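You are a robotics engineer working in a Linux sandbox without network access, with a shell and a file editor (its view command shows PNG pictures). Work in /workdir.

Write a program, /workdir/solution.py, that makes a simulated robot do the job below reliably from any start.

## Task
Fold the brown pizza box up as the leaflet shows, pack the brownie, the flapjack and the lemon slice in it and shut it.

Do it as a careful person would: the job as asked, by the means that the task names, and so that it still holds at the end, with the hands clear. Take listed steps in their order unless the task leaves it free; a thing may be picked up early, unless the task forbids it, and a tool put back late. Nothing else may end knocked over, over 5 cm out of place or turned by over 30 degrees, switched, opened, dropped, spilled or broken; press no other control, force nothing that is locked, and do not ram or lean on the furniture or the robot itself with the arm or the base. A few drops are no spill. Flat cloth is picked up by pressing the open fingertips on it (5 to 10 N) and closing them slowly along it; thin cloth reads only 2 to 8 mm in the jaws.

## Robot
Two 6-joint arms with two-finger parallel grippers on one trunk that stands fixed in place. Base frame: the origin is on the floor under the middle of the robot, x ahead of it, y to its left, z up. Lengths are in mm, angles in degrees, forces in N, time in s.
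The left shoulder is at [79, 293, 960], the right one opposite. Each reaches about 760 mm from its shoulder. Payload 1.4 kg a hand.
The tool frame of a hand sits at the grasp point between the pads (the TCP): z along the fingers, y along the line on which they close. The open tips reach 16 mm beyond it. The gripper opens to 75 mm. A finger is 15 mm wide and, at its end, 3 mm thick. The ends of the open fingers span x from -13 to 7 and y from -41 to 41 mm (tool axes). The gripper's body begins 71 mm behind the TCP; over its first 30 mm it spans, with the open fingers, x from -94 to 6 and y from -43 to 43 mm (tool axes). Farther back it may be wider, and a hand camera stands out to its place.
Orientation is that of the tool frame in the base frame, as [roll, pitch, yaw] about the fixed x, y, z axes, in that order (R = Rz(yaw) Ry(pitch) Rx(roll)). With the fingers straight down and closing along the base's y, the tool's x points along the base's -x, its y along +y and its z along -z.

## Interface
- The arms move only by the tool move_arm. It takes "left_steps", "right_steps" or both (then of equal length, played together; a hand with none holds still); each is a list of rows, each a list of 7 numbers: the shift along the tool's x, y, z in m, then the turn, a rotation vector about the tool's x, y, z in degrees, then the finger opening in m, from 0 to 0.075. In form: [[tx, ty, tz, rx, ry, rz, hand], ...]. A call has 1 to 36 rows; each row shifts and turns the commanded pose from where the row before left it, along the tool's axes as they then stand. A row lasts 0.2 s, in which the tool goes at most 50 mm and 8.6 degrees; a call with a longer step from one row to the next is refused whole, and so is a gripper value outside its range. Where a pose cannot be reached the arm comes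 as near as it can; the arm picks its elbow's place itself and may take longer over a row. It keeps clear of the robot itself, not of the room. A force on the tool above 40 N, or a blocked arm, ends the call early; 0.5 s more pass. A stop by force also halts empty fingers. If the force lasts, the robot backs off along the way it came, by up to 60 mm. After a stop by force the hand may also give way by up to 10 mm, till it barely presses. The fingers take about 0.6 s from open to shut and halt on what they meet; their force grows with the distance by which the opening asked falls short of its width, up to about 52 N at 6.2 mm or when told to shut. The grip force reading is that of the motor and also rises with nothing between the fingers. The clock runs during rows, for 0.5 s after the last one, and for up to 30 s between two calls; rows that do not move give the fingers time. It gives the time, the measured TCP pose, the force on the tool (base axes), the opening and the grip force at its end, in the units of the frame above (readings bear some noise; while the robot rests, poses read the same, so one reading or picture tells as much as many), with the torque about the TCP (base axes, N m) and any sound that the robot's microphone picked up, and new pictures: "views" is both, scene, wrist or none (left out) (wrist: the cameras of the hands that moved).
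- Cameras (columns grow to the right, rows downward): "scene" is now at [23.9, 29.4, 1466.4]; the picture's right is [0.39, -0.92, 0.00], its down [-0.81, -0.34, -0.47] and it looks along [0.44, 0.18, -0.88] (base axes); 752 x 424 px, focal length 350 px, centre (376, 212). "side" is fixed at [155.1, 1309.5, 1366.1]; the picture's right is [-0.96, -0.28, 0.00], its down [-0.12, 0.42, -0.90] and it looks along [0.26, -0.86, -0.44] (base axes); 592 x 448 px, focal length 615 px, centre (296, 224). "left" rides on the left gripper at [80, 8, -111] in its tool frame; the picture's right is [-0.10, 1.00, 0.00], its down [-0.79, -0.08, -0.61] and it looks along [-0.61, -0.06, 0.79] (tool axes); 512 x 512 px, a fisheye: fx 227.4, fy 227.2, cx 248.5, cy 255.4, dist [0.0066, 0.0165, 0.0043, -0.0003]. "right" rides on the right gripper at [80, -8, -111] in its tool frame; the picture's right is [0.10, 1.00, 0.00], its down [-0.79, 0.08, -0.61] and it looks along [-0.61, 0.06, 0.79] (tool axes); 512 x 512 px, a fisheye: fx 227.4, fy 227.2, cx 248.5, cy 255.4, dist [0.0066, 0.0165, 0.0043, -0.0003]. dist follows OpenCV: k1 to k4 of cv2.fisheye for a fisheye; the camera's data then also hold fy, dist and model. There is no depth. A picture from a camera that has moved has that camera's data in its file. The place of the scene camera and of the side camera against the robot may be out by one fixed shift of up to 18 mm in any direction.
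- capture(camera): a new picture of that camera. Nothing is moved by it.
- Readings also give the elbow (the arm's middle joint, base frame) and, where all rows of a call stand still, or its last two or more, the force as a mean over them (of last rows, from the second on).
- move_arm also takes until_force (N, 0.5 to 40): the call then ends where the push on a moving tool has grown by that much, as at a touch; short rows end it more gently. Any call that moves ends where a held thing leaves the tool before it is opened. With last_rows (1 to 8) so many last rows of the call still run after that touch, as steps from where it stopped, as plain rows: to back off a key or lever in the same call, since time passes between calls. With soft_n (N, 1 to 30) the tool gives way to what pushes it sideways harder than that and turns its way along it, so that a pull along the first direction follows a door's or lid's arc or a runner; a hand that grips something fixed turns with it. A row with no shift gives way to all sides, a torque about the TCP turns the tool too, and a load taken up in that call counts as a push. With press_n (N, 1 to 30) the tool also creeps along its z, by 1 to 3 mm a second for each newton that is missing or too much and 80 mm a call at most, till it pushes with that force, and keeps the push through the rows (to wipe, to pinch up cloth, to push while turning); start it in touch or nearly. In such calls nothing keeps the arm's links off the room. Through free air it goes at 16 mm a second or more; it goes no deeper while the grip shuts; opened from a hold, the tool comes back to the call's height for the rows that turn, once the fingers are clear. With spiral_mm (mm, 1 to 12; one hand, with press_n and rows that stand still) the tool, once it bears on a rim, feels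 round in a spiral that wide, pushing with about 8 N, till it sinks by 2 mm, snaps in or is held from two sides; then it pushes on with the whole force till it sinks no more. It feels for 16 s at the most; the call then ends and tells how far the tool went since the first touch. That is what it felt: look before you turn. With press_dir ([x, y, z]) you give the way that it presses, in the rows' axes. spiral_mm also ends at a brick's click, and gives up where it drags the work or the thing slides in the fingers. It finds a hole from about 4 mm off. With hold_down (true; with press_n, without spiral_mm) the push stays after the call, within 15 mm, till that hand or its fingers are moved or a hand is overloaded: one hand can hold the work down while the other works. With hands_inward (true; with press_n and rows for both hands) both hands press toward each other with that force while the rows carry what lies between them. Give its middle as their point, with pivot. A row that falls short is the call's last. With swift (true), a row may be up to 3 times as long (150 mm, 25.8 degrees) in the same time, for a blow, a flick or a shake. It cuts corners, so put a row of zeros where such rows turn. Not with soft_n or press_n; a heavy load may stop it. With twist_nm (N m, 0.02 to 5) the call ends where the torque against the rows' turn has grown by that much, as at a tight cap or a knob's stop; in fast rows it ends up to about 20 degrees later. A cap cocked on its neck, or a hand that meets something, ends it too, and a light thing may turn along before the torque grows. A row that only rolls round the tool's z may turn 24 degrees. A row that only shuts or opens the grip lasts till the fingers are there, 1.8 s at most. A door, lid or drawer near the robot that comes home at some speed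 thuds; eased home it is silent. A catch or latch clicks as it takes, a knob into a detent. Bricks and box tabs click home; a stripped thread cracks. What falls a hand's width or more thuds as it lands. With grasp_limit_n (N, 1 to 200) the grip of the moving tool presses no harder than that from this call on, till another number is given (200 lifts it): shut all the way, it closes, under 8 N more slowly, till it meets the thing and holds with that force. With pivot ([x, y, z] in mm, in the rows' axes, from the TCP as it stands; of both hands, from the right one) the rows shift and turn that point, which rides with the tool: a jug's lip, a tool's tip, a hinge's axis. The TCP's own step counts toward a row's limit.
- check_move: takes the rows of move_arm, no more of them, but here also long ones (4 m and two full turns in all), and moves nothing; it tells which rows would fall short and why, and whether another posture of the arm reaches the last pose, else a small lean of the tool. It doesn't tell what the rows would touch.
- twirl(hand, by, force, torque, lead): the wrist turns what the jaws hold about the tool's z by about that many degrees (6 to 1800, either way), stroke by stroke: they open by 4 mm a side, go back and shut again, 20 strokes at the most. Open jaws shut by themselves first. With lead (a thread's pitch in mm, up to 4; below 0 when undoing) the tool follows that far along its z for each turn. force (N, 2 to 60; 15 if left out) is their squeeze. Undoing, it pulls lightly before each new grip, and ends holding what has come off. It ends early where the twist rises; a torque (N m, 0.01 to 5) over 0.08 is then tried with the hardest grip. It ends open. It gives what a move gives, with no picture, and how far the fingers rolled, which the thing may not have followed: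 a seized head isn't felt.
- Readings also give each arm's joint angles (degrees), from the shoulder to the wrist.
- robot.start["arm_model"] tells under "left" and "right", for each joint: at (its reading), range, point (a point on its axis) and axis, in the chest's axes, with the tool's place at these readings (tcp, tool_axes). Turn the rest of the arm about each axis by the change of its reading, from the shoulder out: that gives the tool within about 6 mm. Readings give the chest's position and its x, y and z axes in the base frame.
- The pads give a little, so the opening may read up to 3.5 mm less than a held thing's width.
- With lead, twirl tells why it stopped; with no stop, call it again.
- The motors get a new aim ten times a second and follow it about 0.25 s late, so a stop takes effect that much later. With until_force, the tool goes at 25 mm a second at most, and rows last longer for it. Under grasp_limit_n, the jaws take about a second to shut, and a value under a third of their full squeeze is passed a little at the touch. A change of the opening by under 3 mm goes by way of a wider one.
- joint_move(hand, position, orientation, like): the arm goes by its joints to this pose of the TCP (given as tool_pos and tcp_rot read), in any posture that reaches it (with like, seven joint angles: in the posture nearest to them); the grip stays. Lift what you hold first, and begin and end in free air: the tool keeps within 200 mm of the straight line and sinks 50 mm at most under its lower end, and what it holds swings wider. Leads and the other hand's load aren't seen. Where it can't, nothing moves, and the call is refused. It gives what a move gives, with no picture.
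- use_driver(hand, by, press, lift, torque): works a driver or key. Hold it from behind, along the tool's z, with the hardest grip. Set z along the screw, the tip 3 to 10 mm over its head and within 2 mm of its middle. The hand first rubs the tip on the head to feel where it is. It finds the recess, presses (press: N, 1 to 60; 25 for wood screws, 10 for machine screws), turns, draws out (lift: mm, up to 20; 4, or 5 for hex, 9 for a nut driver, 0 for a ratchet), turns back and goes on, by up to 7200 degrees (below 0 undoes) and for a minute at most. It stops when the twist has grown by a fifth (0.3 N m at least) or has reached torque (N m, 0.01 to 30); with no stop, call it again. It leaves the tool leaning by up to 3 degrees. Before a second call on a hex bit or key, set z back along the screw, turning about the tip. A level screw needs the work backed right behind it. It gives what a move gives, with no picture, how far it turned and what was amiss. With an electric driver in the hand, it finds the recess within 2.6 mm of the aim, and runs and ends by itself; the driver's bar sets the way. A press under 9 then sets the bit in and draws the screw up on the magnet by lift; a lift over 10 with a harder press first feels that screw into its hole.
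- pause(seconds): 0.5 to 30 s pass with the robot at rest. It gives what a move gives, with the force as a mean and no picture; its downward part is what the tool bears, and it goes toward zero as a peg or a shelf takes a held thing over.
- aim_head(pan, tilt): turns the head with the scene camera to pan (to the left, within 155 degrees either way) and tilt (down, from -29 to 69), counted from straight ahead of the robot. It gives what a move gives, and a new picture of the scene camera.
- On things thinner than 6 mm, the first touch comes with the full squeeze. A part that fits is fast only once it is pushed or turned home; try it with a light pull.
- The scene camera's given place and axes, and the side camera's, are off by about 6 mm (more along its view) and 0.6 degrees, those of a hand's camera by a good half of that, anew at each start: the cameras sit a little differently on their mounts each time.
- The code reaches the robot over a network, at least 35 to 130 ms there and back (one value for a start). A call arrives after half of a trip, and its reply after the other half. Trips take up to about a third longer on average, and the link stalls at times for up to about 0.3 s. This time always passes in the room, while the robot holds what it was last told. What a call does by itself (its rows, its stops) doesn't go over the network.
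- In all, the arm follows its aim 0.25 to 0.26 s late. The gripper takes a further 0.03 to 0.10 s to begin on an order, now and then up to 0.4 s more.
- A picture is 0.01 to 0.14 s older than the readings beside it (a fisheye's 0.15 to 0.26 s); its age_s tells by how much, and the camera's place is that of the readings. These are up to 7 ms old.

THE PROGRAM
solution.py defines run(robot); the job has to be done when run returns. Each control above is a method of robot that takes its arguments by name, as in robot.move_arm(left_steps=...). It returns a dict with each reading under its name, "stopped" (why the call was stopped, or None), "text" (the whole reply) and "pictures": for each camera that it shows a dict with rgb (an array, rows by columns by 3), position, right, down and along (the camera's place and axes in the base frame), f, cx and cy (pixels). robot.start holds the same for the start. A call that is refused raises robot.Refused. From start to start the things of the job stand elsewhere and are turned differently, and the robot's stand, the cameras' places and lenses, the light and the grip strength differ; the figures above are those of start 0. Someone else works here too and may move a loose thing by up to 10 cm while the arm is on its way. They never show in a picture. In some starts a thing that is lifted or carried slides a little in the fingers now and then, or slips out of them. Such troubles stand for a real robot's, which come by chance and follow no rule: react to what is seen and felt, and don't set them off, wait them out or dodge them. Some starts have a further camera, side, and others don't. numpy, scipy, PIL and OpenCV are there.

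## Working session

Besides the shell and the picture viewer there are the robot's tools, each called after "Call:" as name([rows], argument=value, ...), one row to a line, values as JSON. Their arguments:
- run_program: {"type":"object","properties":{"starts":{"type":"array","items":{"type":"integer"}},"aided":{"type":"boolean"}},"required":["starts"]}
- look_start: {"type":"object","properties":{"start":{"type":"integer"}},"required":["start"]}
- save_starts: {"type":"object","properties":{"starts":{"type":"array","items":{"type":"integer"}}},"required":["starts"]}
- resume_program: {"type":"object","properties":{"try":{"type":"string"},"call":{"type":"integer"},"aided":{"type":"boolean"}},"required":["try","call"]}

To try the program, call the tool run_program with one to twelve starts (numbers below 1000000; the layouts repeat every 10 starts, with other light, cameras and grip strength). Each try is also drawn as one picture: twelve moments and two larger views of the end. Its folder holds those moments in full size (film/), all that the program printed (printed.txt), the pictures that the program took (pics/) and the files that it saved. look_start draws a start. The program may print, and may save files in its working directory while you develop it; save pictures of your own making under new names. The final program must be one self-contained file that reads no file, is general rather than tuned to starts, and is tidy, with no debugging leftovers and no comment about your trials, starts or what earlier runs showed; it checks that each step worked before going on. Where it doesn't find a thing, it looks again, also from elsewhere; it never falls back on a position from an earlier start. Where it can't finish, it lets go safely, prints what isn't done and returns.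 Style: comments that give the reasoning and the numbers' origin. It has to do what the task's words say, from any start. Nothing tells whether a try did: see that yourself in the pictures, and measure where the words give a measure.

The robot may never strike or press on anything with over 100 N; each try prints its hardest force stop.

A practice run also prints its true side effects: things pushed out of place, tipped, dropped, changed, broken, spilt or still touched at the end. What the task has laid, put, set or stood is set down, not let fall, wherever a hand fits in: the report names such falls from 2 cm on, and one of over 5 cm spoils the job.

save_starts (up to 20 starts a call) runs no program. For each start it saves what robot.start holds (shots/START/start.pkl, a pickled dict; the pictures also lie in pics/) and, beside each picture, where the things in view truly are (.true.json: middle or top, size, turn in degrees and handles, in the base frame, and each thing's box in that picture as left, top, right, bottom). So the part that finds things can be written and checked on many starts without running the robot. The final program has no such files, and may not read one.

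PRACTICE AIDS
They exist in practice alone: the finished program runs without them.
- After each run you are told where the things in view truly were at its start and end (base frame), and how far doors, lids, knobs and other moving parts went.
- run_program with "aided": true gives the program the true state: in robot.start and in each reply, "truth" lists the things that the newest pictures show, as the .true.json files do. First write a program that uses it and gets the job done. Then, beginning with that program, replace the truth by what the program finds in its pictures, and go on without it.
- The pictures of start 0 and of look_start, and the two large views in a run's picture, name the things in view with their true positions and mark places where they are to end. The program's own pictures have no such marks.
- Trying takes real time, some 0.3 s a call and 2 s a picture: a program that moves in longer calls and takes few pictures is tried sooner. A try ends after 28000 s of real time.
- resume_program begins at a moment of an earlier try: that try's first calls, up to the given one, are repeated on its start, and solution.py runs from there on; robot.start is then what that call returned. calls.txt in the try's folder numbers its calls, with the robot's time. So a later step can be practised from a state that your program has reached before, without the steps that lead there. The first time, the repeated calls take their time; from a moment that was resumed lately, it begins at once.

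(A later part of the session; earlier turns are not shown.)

```bash
cd /workdir/dev; cat c_see.py d_job0.py
```

```text
# ---------------------------------------------------------------- seeing

# Colours as the logs of red over blue ("warmth") and of red over green: light and shade leave these as they are.
COLOURS = {'grey': (0, 0), 'card': (0.42, 0.16), 'brownie': (0.42, 0.28), 'flapjack': (0.93, 0.32), 'lemon slice': (1.04, 0.13)}
CAKES = ('brownie', 'flapjack', 'lemon slice')
WARM = 0.22      # half way from grey to card


class View:
    """A picture with its camera's place p and axes R (columns: right, down, along)."""

    def __init__(self, picture):
        self.lens = {k: v for k, v in picture.items() if k in ('f', 'fy', 'cx', 'cy', 'dist')}
        self.lens['cx'] -= 0.5       # the arrays count from a pixel's middle, the lens from its corner
        self.lens['cy'] -= 0.9
        self.p = vec(*picture['position'])
        self.R = Rotation.from_matrix(np.c_[picture['right'], picture['down'], picture['along']]).as_matrix()
        self.rgb = gaussian_filter(np.asarray(picture['rgb'], np.float32), (0.6, 0.6, 0))
        # Most bright things in view (table, wall, leaflet) are grey, which tells the exposure and the colour cast.
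        logs = np.log(self.rgb + 4)
        logs -= np.median(logs[logs[..., 2] > np.percentile(logs[..., 2], 85)], 0)
        self.blue, self.hue = logs[..., 2], logs[..., :1] - logs[..., :0:-1]
        self.warmth = self.hue[..., 0]
        dark = (self.blue < -0.8) & (self.warmth < 0.15)      # the hands, and what is in their way
        self.robot = cv2.dilate(cv2.morphologyEx(dark.astype(np.float32), cv2.MORPH_OPEN, np.ones((3, 3))), np.ones((5, 5)))

    def coloured(self, name):
        """Where the picture has a thing's colour."""
        hue = gaussian_filter(self.hue, (0.8, 0.8, 0))
        off = {n: np.linalg.norm((hue - c) * (1, 2), axis=2) for n, c in COLOURS.items()}
        return np.float32((off[name] == np.min(list(off.values()), 0)) & (off[name] < 0.3))

    def pixels(self, P):
        x, y, z = np.moveaxis((P - self.p) @ self.R, -1, 0)
        L = self.lens
        if 'dist' in L:
            r = np.hypot(x, y) + 1e-9
            t = np.arctan2(r, z)
            s = t * np.polyval([*L['dist'][::-1], 1], t * t) / r
        else:
            s = 1 / np.maximum(z, 1e-3)
        return np.stack([L['cx'] + L['f'] * x * s, L['cy'] + L.get('fy', L['f']) * y * s], -1)

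    def ray(self, u, v):
        L = self.lens
        x, y = (u - L['cx']) / L['f'], (v - L['cy']) / L.get('fy', L['f'])
        if 'dist' not in L:
            return self.R @ unit((x, y, 1))
        t = r = np.hypot(x, y) + 1e-9
        for _ in range(12):
            t = r / np.polyval([*L['dist'][::-1], 1], t * t)
        return self.R @ vec(np.sin(t) * x / r, np.sin(t) * y / r, np.cos(t))

    def shows(self, uv):
        h, w = self.warmth.shape
        ok = (uv[..., 0] > 4) & (uv[..., 0] < w - 5) & (uv[..., 1] > 4) & (uv[..., 1] < h - 5)
        if 'dist' in self.lens:
            ok &= np.hypot(uv[..., 0] - self.lens['cx'], uv[..., 1] - self.lens['cy']) < 248
        return ok


def sample(image, uv):
    return map_coordinates(image, [uv[..., 1], uv[..., 0]], order=1, mode='nearest')


def rims(thing, sides, pick):
    """Outline points in the room, each on the given side of its face's thickness."""
    R, t = thing.poses()
    face = thing.faces.face[pick]
    return np.einsum('nij,nj->ni', R[face], thing.faces.at[pick] + sides[:, None] * UP) + t[face]


class Outline:
    """Where a camera should see a thing's faces end in front of something else."""

    def __init__(self, thing, view, only=None):
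        faces = thing.faces
        R, t = thing.poses()
        pick = np.nonzero(np.isin(faces.face, range(len(R)) if only is None else only))[0]
        P, N = rims(thing, np.zeros(len(pick)), pick), R[faces.face[pick], :, 2]
        O = np.einsum('nij,nj->ni', R[faces.face[pick]], faces.out[pick])
        w = np.cross(P - view.p, np.cross(N, O))
        w *= (np.where(np.sum(w * O, 1) < 0, -1, 1) / (np.linalg.norm(w, axis=1) + 1e-9))[:, None]
        sides = faces.half * np.sign(np.sum(w * N, 1))
        P = P + sides[:, None] * N
        # A ray just outside the outline has to pass every face, or meet it well behind.
        rays = P + 1.5 * w - view.p
        behind = np.full(len(P), np.inf)
        for Rk, tk, hull in zip(R, t, faces.hulls):
            eye, d = (view.p - tk) @ Rk, rays @ Rk
            far = -eye[2] / np.where(abs(d[:, 2]) < 1e-9, 1e-9, d[:, 2])
            inside = ((eye[:2] + far[:, None] * d[:, :2]) @ hull[:, :2].T + hull[:, 2] < 0.5).all(1)
            behind = np.where(inside & (far > 0), np.minimum(behind, (far - 1) * np.linalg.norm(rays, axis=1)), behind)
        uv = view.pixels(P)
        keep = (behind > 12) & view.shows(uv)
        self.view, self.pick, self.sides, self.uv = view, pick[keep], sides[keep], uv[keep]
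        self.clear = np.isinf(behind[keep])
        along = view.pixels(P[keep] + np.cross(N, O)[keep]) - self.uv
        self.m = np.c_[along[:, 1], -along[:, 0]] / (np.linalg.norm(along, axis=1)[:, None] + 1e-9)
        self.m *= np.where(np.sum(self.m * (view.pixels((P + w)[keep]) - self.uv), 1) < 0, -1, 1)[:, None]

    def steps(self, reach):
        """The best step across the outline within so many pixels: its place, its height, and whether
        the thing shows there at all. Card and cakes are darker in blue than the table, and a cut
        edge is darker than the card behind it."""
        view, s = self.view, np.arange(-reach - 3.5, reach + 3.51, 0.5)
        X = self.uv[:, None] + s[None, :, None] * self.m[:, None]
        along = self.m[:, None, ::-1] * (1.5, -1.5)
        blue = sum(sample(view.blue, X + k * along) for k in (-1, 0, 1)) / 3
        warm = sample(view.warmth, X)
        inner, outer = warm[:, :-12], warm[:, 12:]
        score = (blue[:, 8:-4] - blue[:, 4:-8]) * (inner > WARM) * np.where(self.clear[:, None], inner - outer > 0.15, outer > WARM)
        k, rows = (np.minimum(score, 0.25 + 0.3 * score) * (1 - 0.3 * (s[6:-6] / (reach + 1)) ** 2)).argmax(1), np.arange(len(X))
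        k = k.clip(1, score.shape[1] - 2)
        a, b, c = score[rows, k - 1], score[rows, k], score[rows, k + 1]
        d = s[6:-6][k] + np.clip(0.25 * (a - c) / np.minimum(a - 2 * b + c, -1e-6), -0.5, 0.5)
        hidden = sample(view.robot, self.uv) > 0.3
        return self.uv + d[:, None] * self.m, np.where(hidden, 0, b), ~hidden


def agreement(thing, views, only=None, reach=1.0):
    """Of the outline's points that show, how many have an edge under them, and how many there are."""
    found = [Outline(thing, view, only).steps(reach) for view in views]
    return sum(np.clip(height / 0.16, 0, 1).sum() for _, height, _ in found), sum(shown.sum() for _, _, shown in found)


def refine(thing, views, spread, reaches=(6, 3, 1.5), only=None):
    """Fits a thing's place and some of its angles to the edges in the pictures. `spread` tells by how
    much each of them may be off: 'place' (x, y, yaw), or a crease."""
    names = [n for n in spread if n != 'place']
    start = np.r_[thing.place, [thing.angles[n] for n in names]]
    size = np.r_[spread['place'], [spread[n] for n in names]]

    def posed(x):
        return thing.moved(x[:3], **dict(zip(names, x[3:])))
    x = start
    for reach in reaches:
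        marks = []
        for view in views:
            line = Outline(posed(x), view, only)
            found, height, _ = line.steps(reach)
            ok = height > 0.1
            marks.append((view, line.sides[ok], line.pick[ok], found[ok], line.m[ok] * np.where(line.clear[ok], 1, 0.5)[:, None]))

        def misfit(x):
            now = posed(x)
            return np.concatenate([np.sum((view.pixels(rims(now, sides, pick)) - found) * m, 1)
                                   for view, sides, pick, found, m in marks] + [(x - start) / size])
        x = least_squares(misfit, x, loss='cauchy', f_scale=max(0.5, reach / 4), x_scale=size, max_nfev=25).x
    return posed(x)


def scan(box, views, name, least=0):
    """Tries a crease at all angles, the front and the back wall together with the creases that hang on
    them. The likeliest few are fitted, and that is kept whose edges are then best seen."""
    # Unless the inner wall is right in, the front wall springs back by 40 degrees or more.
    tries = {'front': [dict(front=a, top=b / 2, inner=b / 2) for a in range(0, 51, 5) for b in range(0, 121, 10)]
             + [dict(front=90, top=80, inner=100)],
             'back': [dict(back=a, lid=b) for a in range(0, 96, 6) for b in range(0, 97, 4)]
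             }.get(name, [{name: a} for a in range(least, 88 if 'side' in name else 125 if 'ear' in name else 100, 3)])

    def merit(box, reach=1.5):
        hits, count = agreement(box, views, family(name), reach)
        return hits - 0.45 * count
    boxes = [box.moved(**angles) for angles in tries]
    if len(tries[0]) > 1:
        spread = {'place': (3, 3, 2), **dict.fromkeys(tries[0], 5.0)}
        boxes = [refine(b, views, spread, (4, 2)) for b in sorted(boxes, key=lambda b: merit(b, 4))[-5:]]
    return max(boxes, key=merit)


CELL = 3.0      # mm a pixel in pictures of the table from straight above


def from_above(view, low, high):
    """Points of a patch of the table, where they lie in the picture, and whether they show."""
    x, y = np.meshgrid(np.arange(low[0], high[0], CELL), np.arange(low[1], high[1], CELL))
    P = np.stack([x, y, np.full_like(x, TABLE)], -1)
    uv = view.pixels(P)
    return P, uv, view.shows(uv) & ((P - view.p) @ view.R[:, 2] > 0)


def shadow(thing, view, low, shape, grow=0.0):
    """The part of a patch of the table that a thing hides from a camera."""
    mask = np.zeros(shape, np.uint8)
    for P in thing.corners():
        d = P - view.p
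        d[:, 2] = np.minimum(d[:, 2], -30)
        flat = view.p[:2] + d[:, :2] * ((TABLE - view.p[2]) / d[:, 2:])
        cv2.fillPoly(mask, [np.round((flat - low) / CELL * 16).astype(np.int32)], 1, shift=4)
    return cv2.distanceTransform(1 - mask, cv2.DIST_L2, 3) * CELL <= grow


def search(thing, view, within, turns, others=()):
    """Slides the thing's shape over the table, at each of the turns. Returns the best place and a score
    of 1 at most: how much of a 12 mm rim inside its outline is dark or brown, and outside it is not,
    times the share of its middle that has its colour."""
    size = 12 * CELL + max(np.linalg.norm(P[:, :2] - thing.place[:2], axis=1).max() + 1.5 * (P[:, 2].max() - TABLE) for P in thing.corners())
    low = thing.place[:2] - size
    P, uv, shown = from_above(view, low - within, low + 2 * size + within)
    solid = np.float32((view.warmth > WARM) | (view.blue < -0.55))
    if thing.name == 'card':      # cakes count as part of the box, since they may lie in it
        own = np.float32(view.warmth > WARM)
    else:                         # for a cake, card and the other cakes count as ground
        own = view.coloured(thing.name)
        solid *= 1 - cv2.morphologyEx(sum(view.coloured(n) for n in ('card', *CAKES) if n != thing.name), cv2.MORPH_OPEN, np.ones((5, 5)))
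    shown &= sample(view.robot * (1 - cv2.dilate(own, np.ones((9, 9)))), uv) < 0.5
    for other in others:
        shown &= ~shadow(other, view, low - within, shown.shape, 6)
    solid, own = (2 * sample(solid, uv) - 1) * shown, np.where(shown, sample(own, uv), 0.3)

    def mean(image, weight):
        return cv2.matchTemplate(np.float32(image), np.float32(weight / abs(weight).sum()), cv2.TM_CCORR)
    best = (-np.inf, None)
    for spin in turns:
        mask = shadow(thing.moved(thing.place + (0, 0, spin)), view, low, (int(2 * size / CELL),) * 2).astype(np.uint8)
        inside, outside = (cv2.distanceTransform(m, cv2.DIST_L2, 3) * CELL for m in (mask, 1 - mask))
        score = mean(solid, np.where(mask, inside < 13, -1.0 * (outside < 13))) * np.minimum(1.4 * mean(own, 1.0 * (inside > 9)), 1)
        row, column = np.unravel_index(score.argmax(), score.shape)
        if score.max() > best[0]:
            best = score.max(), thing.moved(thing.place + (*(vec(column, row) * CELL - within), spin))
    return best[1], best[0]


def table_edges(view):
    """The x of the table's near edge and the y of its right end: long straight steps from grey up to white."""
    P, uv, shown = from_above(view, (170, -650), (700, 500))
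    blue = sample(view.blue, uv)
    grey = shown & (sample(view.warmth, uv) < WARM)

    def edge(blue, grey):
        step = np.clip(blue[:, 4:] - blue[:, :-4], 0, 0.3) * (grey[:, 4:] & grey[:, :-4] & (blue[:, 4:] > -0.35))
        return gaussian_filter(step.sum(0), 1).argmax() + 2
    near = edge(blue, grey)
    return P[0, near, 0], P[edge(blue[:200, near:].T, grey[:200, near:].T), 0, 1]


def fit_camera(view, box, shift, spin, reaches):
    """Moves a camera, which may be out by so many mm and degrees, until the flat blank's outline falls
    on its picture. Returns the fit's information matrix, or None where the outline is not there."""
    prior = np.repeat((shift, spin), 3) / 0.3      # against a scatter of 0.3 pixels
    start, x = (view.p, view.R), np.zeros(6)

    def place(x):
        view.p, view.R = start[0] + x[:3], turn(x[3:]) @ start[1]
    for reach in reaches:
        line = Outline(box, view)
        found, height, _ = line.steps(reach)
        ok = height > 0.15
        P = rims(box, line.sides[ok], line.pick[ok])

        def misfit(x):
            place(x)
            return np.r_[np.sum((view.pixels(P) - found[ok]) * line.m[ok], 1), x / prior]
        fit = least_squares(misfit, x, loss='cauchy', f_scale=max(0.5, reach / 6))
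        x = fit.x
        place(x)
    if np.sum(abs(fit.fun[:-6]) < 0.7) < max(70, 0.65 * ok.sum()):
        place(np.zeros(6))
        return None
    return fit.jac.T @ fit.jac


def tip_offset(view, p, R, gap):
    """How far the fingers' ends lie from where the camera's data put them (tool axes).
    Each finger's end is the topmost point of a dark shape; it is the corner at x = 7."""
    rays = []
    half = gap / 2 + 1.5
    for s in (-1, 1):
        guess = view.pixels(p + R @ vec(7, s * half, 16))
        u, v = np.meshgrid(np.arange(-14, 14, 0.25), np.arange(-14, 14, 0.25))
        grey = sample(view.rgb[..., 0], np.stack([u + guess[0], v + guess[1]], -1))
        dark, light = np.percentile(grey, 3), np.median(grey[:40])
        shape = grey < (dark + light) / 2
        count, label = cv2.connectedComponents(shape.astype(np.uint8))
        if light < 1.7 * dark or not shape[-1].any():
            return None
        shape = label == np.bincount(label[-1][shape[-1]]).argmax()
        top = np.nonzero(shape.any(1))[0][0]
        if top < 4 or top > 96:
            return None
        rays.append(view.ray(guess[0] + u[top:top + 4][shape[top:top + 4]].mean(), guess[1] + v[top, 0]))
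    far = np.linalg.lstsq(np.c_[-rays[0], rays[1]], 2 * half * R[:, 1], rcond=None)[0]
    return R.T @ (view.p + (far[0] * rays[0] + far[1] * rays[1]) / 2 - p) - vec(7, 0, 16)


# How far an arm's faults may be expected to go: joint zeros, base, camera (degrees and mm).
FAULT_SIZE = vec(1.5, 1.5, 1.5, 2.5, 2, 2.5, 6, 6, 6, 1, 1, 1, 4, 4, 4, 1, 1, 2)


def calibrate(arms, places, sightings):
    """Fits both arms' faults, and the places where the blank has lain, to the hand cameras' views of it."""
    def misfit(x):
        boxes, out = [Box(*place) for place in x[36:].reshape(-1, 3)], []
        for hand, q, way, (lens_p, lens_R), k, (p_in_box, R_in_box), weight in sightings:
            p, R = arms[hand].mount(q, way, x[:18] if hand == 'left' else x[18:36])
            out.append(weight @ np.r_[p + R @ lens_p - boxes[k].at(*p_in_box), turn_of(R @ lens_R @ (boxes[k].R @ R_in_box).T)])
        return np.r_[np.ravel(out), x[:36] / np.tile(FAULT_SIZE, 2), (x[36:] - np.ravel(places)) / 30]

    fit = least_squares(misfit, np.r_[arms['left'].fault, arms['right'].fault, np.ravel(places)], loss='soft_l1', f_scale=2, ftol=1e-4)
    arms['left'].fault, arms['right'].fault = fit.x[:18], fit.x[18:36]
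    LOG('resid', fit.fun[:6 * len(sightings)].reshape(-1, 6).std(0))   #D
    return list(fit.x[36:].reshape(-1, 3))


# ---------------------------------------------------------------- looking about

def heading(deg):
    return vec(cosd(deg), sind(deg), 0)


def outward(hand, p):
    return unit((np.asarray(p) - (60, 300 * SIDE[hand], 0)) * (1, 1, 0))


def hand_axes(hand, p, out=0.0, aside=0.0, roll=0.0):
    """Fingers down at p, leaning away from the shoulder by `out`, to the left by `aside`, and rolled."""
    e = outward(hand, p)
    z = np.tan(np.radians(out)) * e + np.tan(np.radians(aside)) * np.cross(UP, e) - UP
    return frame(z, -e) @ turn(UP * roll)


# Postures for the survey, spread over those of the work: the tip's place from the blank's middle
# (ahead, toward the hand's own side, up), then the hand's lean, lean aside and roll.
POSTURES = ((-60, 60, 150, 5, 0, 0), (-20, -10, 100, 30, -20, 50), (-40, 100, 110, 10, 20, -50),
            (0, 0, 200, 5, 0, 0), (20, 40, 90, 35, 20, 0), (-80, 20, 90, -5, -15, -20), (-50, -30, 120, 25, 10, 60))


class Eyes(Body):
    """Adds the cameras, and what they have shown."""

    def __init__(self, robot):
        super().__init__(robot)
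        self.box, self.cakes = None, {}
        self.scene = None              # the scene camera's pose, once it has been checked against the hands'
        self.sightings, self.places, self.tips = [], [], {h: [] for h in HANDS}

    def hand_view(self, hand):
        """A picture from a hand's camera, placed by what is known of the arm's faults."""
        arm = self.arms[hand]
        view = View(self.call('capture', camera=hand)['pictures'][hand])
        _, _, p, R = links(hand, arm.q)
        view.mount = R.T @ (view.p - p), R.T @ view.R
        p, R = arm.mount(arm.q, arm.way, arm.fault)
        view.p, view.R, view.tool = p + R @ view.mount[0], R @ view.mount[1], (p, R)
        keep(self, view, hand)   #D
        return view

    def scene_view(self):
        view = View(self.call('capture', camera='scene')['pictures']['scene'])
        view.p, view.R = self.scene or (view.p, view.R)
        keep(self, view, 'scene')   #D
        return view

    def park_way(self, hand):
        p = vec(270, 430 * SIDE[hand], 960)
        return Way(p, hand_axes(hand, p, 5), speed=45, free=True)

    def park(self, *hands):
        self.move(**{h: self.park_way(h) for h in hands})

    def look_way(self, hand, p, out=5.0, aside=0.0, roll=0.0):
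        """Open fingers over p, so that the camera sees what lies there; nearer and more aslant if need be."""
        for lean in np.arange(out, 60, 2):
            R = hand_axes(hand, p, lean, aside, roll)
            if self.arms[hand].solve(p, R)[1] > 14:
                break
            p = p - 8 * outward(hand, p)
        return Way(p, R, 75, speed=45, free=True)

    def find_blank(self):
        """The flat blank in the scene camera's picture. The head turns only if it is not there."""
        for turned in (None, (25, 55), (-10, 55), (8, 45)):
            if turned:
                self.call('aim_head', pan=turned[0], tilt=turned[1])
                self.scene = None
            view = self.scene_view()
            blank, score = search(Box(480, 150, 0), view, vec(220, 320), np.arange(-60, 61, 5))
            if score > 0.35:
                return refine(blank, [view], {'place': (20, 20, 10)}, (4, 2, 1.5)), view
        raise Failed('the flat box is nowhere to be seen')

    def sight(self, hand, way):
        """Looks at the blank from one posture and notes where that puts the camera and the fingers."""
        arm = self.arms[hand]
        self.move(**{hand: way}, rest=2)
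        view = self.hand_view(hand)
        tip = tip_offset(view, *view.tool, arm.opening)
        if tip is not None:
            self.tips[hand].append(tip)
        fits = []
        # The blank's straight edges lie so close together that a fit may settle on the wrong ones: two starts are tried.
        for blank in (self.box, search(self.box, view, vec(75, 75), np.arange(-12, 13, 3))[0]):
            seen = copy.copy(view)
            info = fit_camera(seen, blank, 20, 6, (22, 14, 8, 5, 3))
            hits, count = agreement(blank, [seen])
            if info is not None and hits > 0.62 * count:
                fits.append((hits / count, info, (blank.local(seen.p), blank.R.T @ seen.R)))
        LOG(hand, 'tip', tip, 'fit', [round(f[0], 2) for f in fits])   #D
        if fits:
            _, info, pose = max(fits, key=lambda fit: fit[0])
            # A picture's own scatter (half a pixel), and what the arm's model cannot follow.
            spread = np.linalg.inv(info) * 0.25 + np.diag(vec(0.4, 0.4, 0.4, 0.1, 0.1, 0.1) ** 2)
            self.sightings.append((hand, arm.q.copy(), arm.way.copy(), view.mount, len(self.places) - 1,
                                   pose, np.linalg.inv(np.linalg.cholesky(spread))))

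    def survey(self, postures):
        """Each hand looks at the flat blank, whose shape is known, from several postures. That gives the
        arms' faults, and then the scene camera's. It counts only if the blank lay still meanwhile."""
        self.park(*HANDS)
        self.box = self.find_blank()[0]
        for _ in range(3):
            self.places.append(self.box.place)
            old = len(self.sightings)
            for hand, s in SIDE.items():
                for x, y, z, out, aside, roll in postures:
                    self.sight(hand, self.look_way(hand, self.box.at(0, 0, z) + (x, s * y, 0), out, s * aside, s * roll))
                p, R = self.arms[hand].aim
                self.move(**{hand: [Way(p + 40 * UP, R), self.park_way(hand)]})
            self.box, view = self.find_blank()
            if self.box.distance(self.places[-1]) > 3:
                del self.sightings[old:]
            elif all(sum(s[0] == h for s in self.sightings) > 1 and self.tips[h] for h in HANDS):
                break
        else:
            raise Failed('the hand cameras do not find the flat box')
        self.places = calibrate(self.arms, self.places, self.sightings)
        for hand, arm in self.arms.items():
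            # The pads' rounded ends reach 2 mm beyond the corner that the camera sees.
            arm.fingers = np.median(self.tips[hand], 0) + 2 * UP
            arm.aim = arm.pose(arm.aim_q + PLAY * arm.way)
        self.box.place = self.places[-1]
        if fit_camera(view, self.box, 15, 0.8, (12, 6, 3, 2)) is not None:
            self.scene = view.p, view.R
        self.edge, self.end = table_edges(view)
        gauge(self)   #D

    def get_ready(self):
        """From this pose of the head the scene camera sees the whole of the table that is in reach."""
        self.park(*HANDS)
        self.call('aim_head', pan=8, tilt=58)
        self.scene = None
        self.survey(POSTURES[:3])

    def fit_box(self, views, unsure=()):
        """The box as the pictures show it, or None. `unsure` are creases that may stand at any angle."""
        best, most, angles = None, 0, self.box.angles
        # Till the roll holds them, standing sides may have been pushed outward, though not flat.
        least = {n: 51 for n in ('side+', 'side-') if angles[n] > 40 and angles['front'] < 80}
        unsure = {**least, **dict.fromkeys(unsure, 0)}
        rock = {'rock': 3.0} if angles['rock'] else {}
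        found = search(self.box, views[0], vec(130, 130), np.arange(-24, 25, 4))[0]
        sure = [k for k in range(len(PANELS)) if not any(k in family(name) for name in unsure)]
        for box in [found] if self.box.distance(found.place) < 8 else [self.box, found]:
            box = refine(box, views, {'place': (10, 10, 5), **rock}, (8, 4), sure)
            for name in unsure:
                box = scan(box, views, name, unsure[name])
            # The roll holds the sides and the ears; till then they may give, as the back and the lid do after it.
            loose = ('back', 'lid') if box.angles['front'] > 80 else [n for n in CREASES if abs(box.angles[n]) > 5]
            box = refine(box, views, {'place': (5, 5, 3), **rock, **dict.fromkeys(loose, 3.0), **dict.fromkeys(unsure, 5.0)}, (4, 2, 1.5))
            hits, count = agreement(box, views)
            LOG('   fit', round(hits), count)   #D
            if hits > max(most, 0.4 * count, 40):
                best, most = box, hits
        return best

    def look(self, *unsure, hand='left', y=25.0, also=()):
        """Looks down on the box, from elsewhere if that does not show it, and takes over what is seen."""
        for shift in ((0, 0, 0), (-50, 50 * SIDE[hand], 20), (-50, -50, 20)):
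            self.move(**{hand: self.look_way(hand, self.box.at(0, y * SIDE[hand], 195) + shift)}, rest=2)
            view = self.hand_view(hand)
            box = self.fit_box([view, *also], unsure)
            if box:
                self.box = box
                versus(self, 'look')   #D
                self.park(hand)
                return view
        raise Failed('the box is not where it was')

    def seen_in(self, view):
        """The box, with its creases as they are known, where a picture shows it; the old one if that fits better."""
        seen = refine(search(self.box, view, vec(130, 130), np.arange(-24, 25, 6))[0], [view], {'place': (10, 10, 5)}, (8, 4, 2))
        near = refine(self.box, [view], {'place': (6, 6, 3)}, (8, 4, 2))
        LOG('   confirm', seen.place - self.box.place, near.place - self.box.place, [round(agreement(b, [view])[0]) for b in (seen, near, self.box)])   #D
        return max((self.box, near, seen), key=lambda box: agreement(box, [view])[0] / (1.25 if box is seen else 1))

    def confirm(self, hand):
        """A last look from just above: someone may have moved the box while the hand was on its way.
        The two hands' cameras may disagree by 8 mm or so, which is no cause for alarm."""
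        seen = self.seen_in(self.hand_view(hand))
        if self.box.distance(seen.place) > 15:
            self.box = seen
            raise Failed('the box has been moved')
        return seen

    def put_down(self):
        """Sets down what the hands hold up, before they let go of it."""

    def draw_back(self, hand):
        """Lets go and rises clear of the box, toward the hand's own shoulder."""
        arm = self.arms[hand]
        p, R = arm.pose()
        if np.linalg.norm(p - self.park_way(hand).p) < 20:
            return
        if arm.opening > arm.gap + 1:
            self.release(hand, Way(p, R, min(arm.opening + 30, 75)), grasp_limit_n=200)
        rise = [Way(p + z * UP - 0.2 * z * outward(hand, p), R, speed=20) for z in range(20, 121, 20)]
        self.move(**{hand: [w for w in rise if w.p[2] < TABLE + 220 and arm.solve(w.p, R)[1] > 5] + [self.park_way(hand)]})

    def withdraw(self):
        """Takes both hands safely off the work. Where one is in the other's way, that one goes on the second round."""
        for step, *hand in [(self.put_down,)] + [(self.draw_back, hand) for hand in HANDS * 2]:
            try:
                step(*hand)
            except (Failed, self.robot.Refused) as why:
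                print('drawing back:', why)
                LOG('!! drawing back', why)   #D

    def attempt(self, what, step):
        """Whether a step runs to its end. If it does not, the hands are drawn back."""
        try:
            step()
            return True
        except (Failed, self.robot.Refused) as why:
            print('%s: %s' % (what, why))
            LOG('!!', what, why)   #D
            self.withdraw()
            return False

    def insist(self, what, done, step, check, tries=6):
        """Does a step, looks, and does it again until the look shows that it has worked."""
        for _ in range(tries):
            if done():
                return
            self.attempt(what, step)
            if not self.attempt('checking on ' + what, check):
                check()
        if not done():
            raise Failed(what + ' did not work')
```

```bash
cd /workdir/dev; cat f_fold.py
```

```text
# ---------------------------------------------------------------- folding the base

EARS_PLACE = (415, 112, 2)


def fold_axes(box, name, lean, flip=1, pitch=0.0):
    """Jaws across a crease, fingers square to the parent panel, then leaning the way that it folds."""
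    _, A, _, N = crease(box, name)
    return turn(A * lean) @ frame(-N, A * flip) @ turn((0, pitch, 0))


def lowest(R, gap=0.0):
    """How far the lowest corner of the fingers' ends lies below their middle."""
    return max(-(R @ vec(x, y, 0))[2] for x in (-6, 7) for y in (-gap / 2 - 3, gap / 2 + 3))


class Flap:
    """Poses of shut fingers at the free edge of a flap that swings up about a crease of the base."""

    def __init__(self, box, name, length, along, flip, pitch=0.0):
        self.box, self.name, self.length, self.flip, self.pitch = box, name, length, flip, pitch
        self.C, self.A, self.O, _ = crease(box, name, along)
        self.force = 245 / length
        self.under = min(length / 5.5, 25)

    def way(self, angle, tilt, under=0.0, off=0.0, z=0.0, inward=0.0, fold=0.0, down=0.0, **more):
        d = turn(self.A * angle) @ self.O
        n = np.cross(self.A, d)
        p = self.C + self.length * d - FACE * n - under * (UP if angle < 90 else d) + (off + 3) * self.O + z * UP
        pitch = self.pitch * min((p[2] - TABLE) / 85, 1)
        return Way(p, fold_axes(self.box, self.name, tilt, self.flip, pitch), 0, push=fold * n - inward * d - down * UP, **more)


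class Folder(Eyes):
    def least_lean(self, hand, points, roll=0.0, aside=0.0):
        """The least lean from the shoulder at which a hand gets to all the points with room to spare."""
        for lean in np.arange(0, 61, 2.0):
            if all(self.arms[hand].solve(p, hand_axes(hand, p, lean, aside, roll))[1] > 14 for p in points):
                return lean
        raise Failed('the %s hand cannot reach %s' % (hand, np.round(points[0])))

    def slide(self, goal, press=8.0):
        start = self.box.place
        goal = goal + np.clip(0.25 * (goal - start), (-5, -5, -5), (5, 5, 5))
        boxes = [Box(*place) for place in np.linspace(start, goal, int(self.box.distance(goal) / 8) + 2)]
        hover, come, drag, leave = {}, {}, {}, {}
        near = (-40, -170) if self.box.angles['front'] + self.curl() < 15 else (-25, -55)      # on the front flap while it lies flat
        for hand, spot in (('left', (8, 128, FACE)), ('right', (*near, FACE))):
            points = [b.at(*spot) for b in boxes]
            lean = self.least_lean(hand, [p + 80 * UP for p in points])
            axes = [hand_axes(hand, p, lean) for p in points]
            points = [p + lowest(R) * UP for p, R in zip(points, axes)]
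            hover[hand] = Way(points[0] + 80 * UP, axes[0], 0, free=True)
            come[hand] = [Way(points[0] + 8 * UP, axes[0], speed=20), Way(points[0], axes[0], speed=4), Way(points[0], axes[0], push=-press * UP)]
            drag[hand] = [Way(p, R, push=press * (0.45 * unit(p - o) - UP)) for p, o, R in zip(points[1:], points, axes[1:])]
            drag[hand].append(Way(points[-1], axes[-1], push=-press * UP))
            leave[hand] = [Way(points[-1], axes[-1]), Way(points[-1] + 90 * UP, axes[-1])]
        self.move(**hover, rest=2)
        self.confirm('left')
        self.move(**come)
        self.move(**drag, rest=2)
        self.box.place = goal
        for h in HANDS: where(self, h, 'slid')   #D
        self.move(**leave)
        self.park('right')

    def bring(self, *goal, within=12):
        self.insist('sliding the box', lambda: self.box.distance(goal) < within, lambda: self.slide(vec(*goal)), self.look)

    def hold(self, hand, spot, out, aside=0.0, roll=0.0, press=16.0, gap=0.0):
        """Pins the blank to the table with the fingers' ends."""
        p = self.box.at(*spot, FACE)
        R = hand_axes(hand, p, out, aside, roll)
        p = p + lowest(R, gap) * UP
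        self.move(**{hand: Way(p + 85 * UP, R, gap, free=True)}, rest=2)
        self.confirm(hand)
        self.move(**{hand: [Way(p + 8 * UP, R, speed=25), Way(p, R, speed=4), Way(p, R, push=-press * UP)]})
        self.pin = hand, p, R, press

    def brace(self, force):
        """The pinning hand's order for taking a sideways force as well."""
        hand, p, R, press = self.pin
        return {hand: Way(p, R, push=force - press * UP)}

    def unpin(self):
        hand, p, R, _ = self.pin
        self.move(**{hand: [Way(p, R), Way(p + 85 * UP, R)]})
        self.park(hand)

    def bears(self, hand, flap):
        """Whether the fingers still push on the flap: once they slip off, the arm catches up with its order."""
        arm = self.arms[hand]
        LOG('   bears', (links(hand, arm.q)[2] - links(hand, arm.told)[2]) @ flap.O)   #D
        return (links(hand, arm.q)[2] - links(hand, arm.told)[2]) @ flap.O > 8

    def back_off(self, hand, flap):
        p, R = self.arms[hand].pose()
        self.move(**{hand: [Way(p, R), Way(p + 25 * UP, R), flap.way(0, 0, off=12, z=p[2] - TABLE + 25)]}, **self.brace(0 * UP))

    def lift_edge(self, hand, flap, end, until, rise, shove=9.5):
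        """Runs the fingers' ends along the table into the edge of a flat flap, and draws the edge up by friction."""
        way = end.way
        self.move(**{hand: [way(0, 7, off=9, z=70, free=True), way(0, 7, off=9, z=8, speed=20)]})
        self.settle(hand, within=2)
        self.move(**{hand: [way(0, 7, off=8, speed=4), way(0, 7, off=8, down=3), way(0, 7, down=3, inward=1, speed=4)]}, rest=0)
        self.move(**{hand: way(0, 7, down=2.5, inward=shove)}, **self.brace(shove / 3 * flap.O))
        where(self, hand, 'engaged')   #D
        self.move(**{hand: [way(t, 7, z=min(t / 2, rise), inward=shove, fold=0.8 * end.force * min(t / 12, 0.9 + t / 180))
                            for t in np.linspace(0, until, 15)[1:]]})
        where(self, hand, 'lifted'); show(self, 'lifted', hand)   #D
        if self.bears(hand, flap):
            angle = np.degrees(np.arcsin(min((self.arms[hand].pose()[0] - end.C)[2] / end.length, 1)))
            self.move(**{hand: [way(angle, 7, fold=0.4 * end.force), way(angle / 2, 3, off=12)]}, **self.brace(0 * UP))
        else:
            self.back_off(hand, flap)

    def scoop(self, hand, flap, end, until, rise, lifted):
        """Gets a flat flap up to about 55 degrees. Friction on its edge lifts `end`, the flap or its last
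        part, far enough for a crease to take a set; then the fingers come again, behind the edge."""
        way, inward = flap.way, 2.5 + 0.85 * flap.force
        for attempt in range(4):
            if lifted and not attempt:
                self.move(**{hand: way(0, -5, off=10, z=70, free=True)})
            else:
                self.lift_edge(hand, flap, end, until, rise)
            self.move(**{hand: [way(0, -5, off=10, z=10, speed=15), way(0, -5, off=8, down=1, speed=5), way(0, -5, down=1, speed=6),
                                way(0, -5, down=1, inward=inward)]}, **self.brace(0.4 * inward * flap.O))
            where(self, hand, 'under'); show(self, '', hand)   #D
            self.move(**{hand: [way(t, -5, min(flap.under, t), inward=inward * np.interp(t, (20, 45), (1, 0.6)),
                                    fold=flap.force * np.clip((t - 9) / 15, 0, 1)) for t in range(6, 55, 4)]})
            where(self, hand, 'second'); show(self, 'second', hand)   #D
            if self.bears(hand, flap):
                return
            self.back_off(hand, flap)
        raise Failed('the %s would not come up' % flap.name)

    def push_home(self, hand, toward, most):
        """Pushes harder until the tip has got as far as it was told to. The arm gives about 5 mm a newton."""
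        arm = self.arms[hand]
        (p, R), push, more = arm.aim, arm.push[:3], 0
        for _ in range(4):
            short = -self.miss(hand) @ toward
            if short < 1.5 or more >= most:
                break
            more = min(more + 0.3 + 0.2 * short, most)
            self.move(**{hand: Way(p, R, push=push + more * toward)})

    def raise_side(self, name, hand, along, flip, pin):
        flap, first = Flap(self.box, name, 53.2, along, flip), self.box.angles[name]
        way = flap.way
        self.move(**{hand: way(0, 5, off=12, z=100, free=True)})
        self.hold(*pin)
        if first < 40:
            self.scoop(hand, flap, flap, 42, 4, first > 9)
            self.move(**{hand: [way(t, -5, 8, inward=max(0, (75 - t) / 10), fold=4.6) for t in np.arange(60, 125, 8)]})
        else:      # a side that has been up before pushes back like a spring
            self.move(**{hand: [way(first, -5, 14, off=18, z=45), way(first, -5, 14, off=18, speed=15)]
                         + [way(t, -5, np.interp(t, (100, 124), (14, 10)), fold=4.6 * min((t - first) / 55, 1)) for t in np.linspace(first, 124, 9)]})
        where(self, hand, 'over'); show(self, 'over', hand)   #D
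        self.move(**{hand: [way(t, -5, 8, fold=4.6 + (t - 122) / 25) for t in range(130, 149, 6)]}, **self.brace(1.5 * flap.O))
        self.push_home(hand, turn(flap.A * 238) @ flap.O, 4)
        where(self, hand, 'home'); show(self, 'home', hand)   #D
        self.call('pause', seconds=10)
        self.move(**{hand: [way(t, -5, 8, fold=(t - 80) / 20) for t in (135, 115, 95)] + [way(80, -5, 5, off=8), way(80, -2, off=8, z=50)]},
                  **self.brace(0 * UP))
        self.park(hand)
        self.unpin()
        # Its ears have been bent outward a little, against the table.
        self.box.angles.update({name: 87, 'front ear' + name[-1]: -8, 'back ear' + name[-1]: -8})

    def sides_place(self):
        """Turned so that each hand gets at one side; the near side's edge needs the table under it."""
        return max(417, self.edge + 95), 130, 38

    def place_blank(self):
        """The second survey is made where the folding will be done, so the arms are known best there."""
        self.bring(*self.sides_place())
        self.survey(POSTURES)

    def fold_sides(self):
        for name, how in (('side-', ('right', -72, 1, ('left', (8, -72), 27, -27, -23))),
                          ('side+', ('left', 70, -1, ('right', (-2, 70), 28, -3, -95)))):
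            def step():
                self.bring(*self.sides_place())
                self.raise_side(name, *how)
            self.insist('raising a side', lambda: self.box.angles[name] > 82, step, lambda: self.look(name))
            mark(self, name)   #D

    def push_ear(self, hand, name, roll, until=143):
        C, A, O, N = crease(self.box, name)
        C = C + A * (TABLE + 20 - C[2]) / A[2]
        R = hand_axes(hand, C, self.least_lean(hand, [C + 50 * turn(A * t) @ O + 40 * UP for t in (-30, 30, 90, 145)], roll), 0, roll)
        outer = -np.sign(R[:, 1] @ N)
        corners = [R @ vec(7, outer * y, -h) for h in (0, 28) for y in (15, 18 + 0.27 * h)]

        def way(angle, force=0.0, z=0.0, **more):
            d = turn(A * angle) @ O
            n = np.cross(A, d)
            r = np.interp(angle, (30, 90), (48, 43))
            return Way(C + r * d - (max(n @ c for c in corners) + FACE) * n - (d @ corners[0]) * d + z * UP, R, 30, push=force * n, **more)
        first = self.box.angles[name] - 16
        self.move(**{hand: [way(first, z=50, free=True), way(first, z=40)]})
        self.settle(hand, within=2)
        self.move(**{hand: [way(first, speed=15)] + [way(t, np.clip((t - first - 12) / 8, 0, 1.8)) for t in np.linspace(first + 10, until, 19)]})
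        where(self, hand, name); show(self, '', hand)   #D
        self.call('pause', seconds=8)
        self.move(**{hand: [way(until - 25, 1), way(95), way(65), way(65, z=55)]})

    def stand_corner(self, hand, name, roll):
        """Folding an ear pushes its side outward; a push on their corner stands it up again."""
        C, A, O, N = crease(self.box, name)
        inward = unit(N * (1, 1, 0))
        p = C + A * (TABLE + 20 - C[2]) / A[2] + 20 * UP - 6 * O - 7 * inward
        R = hand_axes(hand, p, self.least_lean(hand, [p - 18 * inward + 40 * UP], roll), 0, roll)
        self.move(**{hand: [Way(p - 18 * inward + 35 * UP, R, 0, free=True), Way(p - 18 * inward, R, speed=20), Way(p, R, speed=8),
                            Way(p + 5 * inward, R, push=3.5 * inward)]}, rest=4)
        where(self, hand, 'nudge'); show(self, '', hand)   #D
        self.move(**{hand: [Way(p - 15 * inward, R), Way(p - 15 * inward + 40 * UP, R)]})

    def fold_ears(self):
        # The check looks from the box's other end: from straight above, an ear is only a line.
        for end, hand, rolls, pin, y in (('back ear', 'left', (-75, -100), ('right', (0, -82), 27), -60),
                                         ('front ear', 'right', (90, 100), ('left', (0, 75), 20), 25)):
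            def amiss():
                return [(s, roll) for s, roll in zip('+-', rolls) if self.box.angles[end + s] < 75 or self.box.angles['side' + s] < 80]

            def step():
                self.bring(*EARS_PLACE)
                self.hold(*pin, press=19, gap=70)
                for s, roll in amiss():
                    if self.box.angles[end + s] < 75:
                        self.push_ear(hand, end + s, roll)
                    self.stand_corner(hand, end + s, roll)
                    self.box.angles.update({end + s: 88, 'side' + s: 85})
                self.park(hand)
                self.unpin()
            self.insist('folding the ears in', lambda: not amiss(), step, lambda: self.look(end + '+', end + '-', y=y))
            mark(self, end)   #D

    def clicks(self):
        return self.heard.count('click')

    def curl(self):
        return self.box.angles['top'] + self.box.angles['inner']

    def pinch(self, hand, way, come, first, gap=60):
        """Brings the fingers round a flap's edge, by way of the angles `come`, and shuts them on it."""
        self.move(**{hand: [way(t, 48, gap, free=t == come[0]) for t in come]})
        self.settle(hand, within=2)
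        self.move(**{hand: way(first)})
        self.move(**{hand: way(first, gap=0)}, rest=4)
        fingers(self, hand, 'pinched'); show(self, '', hand)   #D
        if self.arms[hand].opening < 0.6:
            self.move(**{hand: way(first, 48)})
            raise Failed('the fingers did not get the card')

    def straighten_front(self):
        """A strip that has curled in an earlier go would only curl further under a push. So it is pinched,
        stood upright, and let spring back."""
        box = self.box

        def way(state, out=0.0, gap=None, **more):
            front, curl = state
            now = box.moved(front=front, top=curl, inner=0)
            R = fold_axes(box, 'front', np.clip(front + curl - 90, -42, 5), 1, -12)
            return Way(now.point('inner', -12, -184)[0] - out * R[:, 2], R, gap, **more)
        first = box.angles['front'], self.curl()
        self.pinch('right', way, [first], first, 44)
        self.move(right=[way(state, speed=8, push=min(state[0] / 25, 3) * box.R[:, 1]) for state in np.linspace(first, (90, -10), 16)[1:]])
        fingers(self, 'right', 'straight'); show(self, '', 'right', True)   #D
        self.call('pause', seconds=6)
        self.move(right=[way(state) for state in np.linspace((90, -10), (38, 10), 8)[1:]])
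        self.release('right', way((38, 10), gap=30))
        self.move(right=way((38, 10), 48))
        show(self, 'let go', 'right', True)   #D
        box.angles.update(front=31, top=min(first[1] / 2, 30), inner=0)

    def raise_front(self):
        """Stands the front wall against the ears, by the far edge of the strip that hangs on it."""
        box, flap = self.box, Flap(self.box, 'front', 111, -12, 1, -15)
        first, last = 60, 90
        if self.curl() > 40:
            self.straighten_front()
        if box.angles['front'] + self.curl() < 40:
            self.scoop('right', flap, Flap(box.moved(front=0, top=0), 'inner', 51.1, -12, 1), 50, 9, box.angles['front'] + self.curl() > 15)
        else:      # it has sprung back from an earlier go, and stands in an arch
            edge = box.point('inner', -12, -207.6)[0] - flap.C
            flap = Flap(box, 'front', np.linalg.norm(edge), -12, 1, -15)
            first = np.degrees(np.arctan2(edge[2], edge @ flap.O))
            last = first + 90 - box.angles['front']
            self.move(right=[flap.way(first, -5, 15, off=28, z=50, free=True), flap.way(first, -5, 15, off=28, speed=15)])
        self.move(right=[flap.way(t, -5, 22, inward=np.interp(t, (40, 60, 80), (2.5, 2, 0)), fold=2.0) for t in np.linspace(first, last, 7)])
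        where(self, 'right', 'up'); show(self, 'up', 'right'); mark(self, 'G'); induce(self, 'up')   #D

    def roll_over(self):
        """One finger's back leads the inner wall over; the jaws open so that the other stays outside the front wall."""
        (C, A, O, _), arm = crease(self.box, 'front', -12), self.arms['right']

        def way(t):
            d, n = turn(A * t) @ UP, turn(A * t) @ -O
            # The finger starts low on the 51 mm strip, as the soft arm may run ahead and off its edge.
            lead = C + WALL * UP + 6.9 * turn(A * t / 2) @ UP + np.interp(t, (30, 75), (29, 37)) * d - FACE * n
            tilt = np.interp(t, (0, 60, 90, 120, 160), (-5, -25, -25, -14, 0))
            inward = turn(A * tilt) @ -O
            lead = lead - np.interp(t, (70, 110), (3, 0)) * inward
            gap = max(((C - lead) @ O + FACE) / cosd(tilt) + np.interp(t, (0, 30, 55, 88, 115), (0, 26, 30, 15, 0)), 0)
            push = np.interp(t, (0, 15, 70), (2, 4.4, 5.2)) * (max(cosd(t), 0.1) * -O - 1.15 * sind(t) * UP)
            return Way(lead - gap / 2 * inward, fold_axes(self.box, 'front', tilt, 1, np.interp(t, (60, 150), (-15, -7.5))), gap, push=push)
        for part in np.array_split(np.arange(7.5, 151, 7.5), 5):
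            if part[-1] > self.curl():
                self.move(right=[way(t) for t in part if t > self.curl()])
                if part[-1] > 80:
                    self.push_home('right', -UP, 8)
                fingers(self, 'right', part[-1]); show(self, '', 'right'); induce(self, part[-1])   #D
                if part[-1] == 60 and self.miss('right') @ O > 11:
                    raise Failed('the finger slipped off the inner wall')
            if part[-1] == 90:
                self.unpin()
        # The tabs have to ride over the floor, and that takes the whole grip at the inner wall's very edge.
        # With 32 mm between them the fingers get down there before the tabs touch.
        for _ in range(3):
            p, R = arm.pose()[0], way(180).R
            p = vec(*(p - (32 - arm.opening) / 2 * O)[:2], TABLE + CARD + 1)
            self.move(right=Way(p, R, 32, speed=4, push=-7 * UP), rest=2)
            self.push_home('right', -UP, 8)
            fingers(self, 'right', 'low'); show(self, '', 'right')   #D
            self.move(right=[Way(p, R, push=-UP), Way(p + 6 * O, R, 18, speed=2), Way(p + 10 * O, R, 0)], rest=7)
            fingers(self, 'right', 'squeezed'); show(self, '', 'right'); mark(self, 'H')   #D
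            if arm.opening < 11:
                break
        if not 6 < arm.opening < 11:
            raise Failed('the inner wall did not close on the ears')
        self.box.angles.update({'front': 90, 'top': 80, 'inner': 100}, **{n: 90 for n in CREASES if 'side' in n or 'ear' in n})

    def lock_roll(self):
        """Begins with the roll in the jaws. The tabs lie over their slots only while it is squeezed, so the
        fingers slide down it with a light grip, and their friction draws the inner wall down."""
        arm = self.arms['right']
        p, R = arm.pose()
        high, low = vec(*p[:2], TABLE + 24), vec(*p[:2], TABLE + 4)
        if p[2] < TABLE + 15:
            self.release('right', Way(p, R, 26))
            self.move(right=Way(high, R, speed=8))
            self.move(right=Way(high, R, 0), rest=4)
        fingers(self, 'right', 'high'); show(self, '', 'right', True)   #D
        # The grip is eased in two steps, so that the hand does not drop.
        for goal, grip in ((high, 200), (high, 20), (low, 16)):
            if goal is high or self.clicks() < 2:
                self.move(right=Way(goal, R, push=-18 * UP, speed=4), rest=5, grasp_limit_n=grip)
                fingers(self, 'right', 'slid'); show(self, '', 'right', True)   #D
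        self.move(right=Way(arm.pose()[0], R), rest=2)
        p, R = arm.pose()
        self.release('right', Way(p, R, 45), grasp_limit_n=200)
        self.move(right=Way(vec(*p[:2], TABLE + 103), R))
        show(self, 'open', 'right', True)   #D
        if self.clicks() < 2:
            self.press_roll(vec(*p[:2], TABLE + 58))
        self.park('right')

    def press_roll(self, top):
        """Sets the shut fingers across the roll's top and bears down, for tabs that have caught but not clicked."""
        arm, Y = self.arms['right'], self.box.R[:, 1]
        top, across = top + Y, frame(-UP, -Y) @ turn((12, 0, 0))
        self.move(right=[Way(top + 45 * UP, across, 0), Way(top + 8 * UP, across)])
        self.settle('right', within=1)
        if arm.opening > 1:
            raise Failed('the inner wall has sprung up again')
        self.move(right=[Way(top, across, speed=3), Way(top, across, push=-4 * UP)])
        fingers(self, 'right', 'on top')   #D
        top = arm.pose()[0]
        for force in (12, 19):
            self.move(right=Way(top, across, push=-force * UP), rest=6)
            fingers(self, 'right', force)   #D
            if self.clicks() > 1:
                break
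        self.move(right=[Way(top, across), Way(top + 45 * UP, across)])

    def wall_way(self, z, **more):
        """The right hand's pose over the rolled wall."""
        return Way(self.box.at(-10, -93.2, z), self.box.R @ frame(-UP, (-1, 0, 0)) @ turn((0, -18, 0)), **more)

    def grip_wall(self, z):
        self.move(right=self.wall_way(110, gap=45, free=True), rest=2)
        self.box = self.confirm('right')
        self.move(right=self.wall_way(66))
        self.settle('right', within=2)
        self.move(right=self.wall_way(z, speed=15))
        self.settle('right', within=1.5)
        self.move(right=self.wall_way(z, gap=0), rest=4)
        fingers(self, 'right', 'wall')   #D
        if not 5 < self.arms['right'].opening < 12:
            raise Failed('the fingers did not get the front wall')

    def look_at_front(self):
        """From any one place the inner wall may be seen edge-on, so a loose one is looked at from two."""
        if self.clicks() > 1:
            return self.look()
        self.move(right=self.look_way('right', self.box.at(0, -190, 180)), rest=2)
        self.look('front', hand='right', also=[self.hand_view('right')])

    def fold_front(self):
        def step():
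            if self.curl() > 165:
                self.grip_wall(24)
            else:
                self.fold_ears()
                self.bring(*EARS_PLACE, within=22)
                self.hold('left', (0, 50), 10, gap=70)
                self.raise_front()
                self.roll_over()
            self.lock_roll()
        self.insist('locking the front wall', lambda: self.clicks() > 1 and self.curl() > 165, step, self.look_at_front)
```

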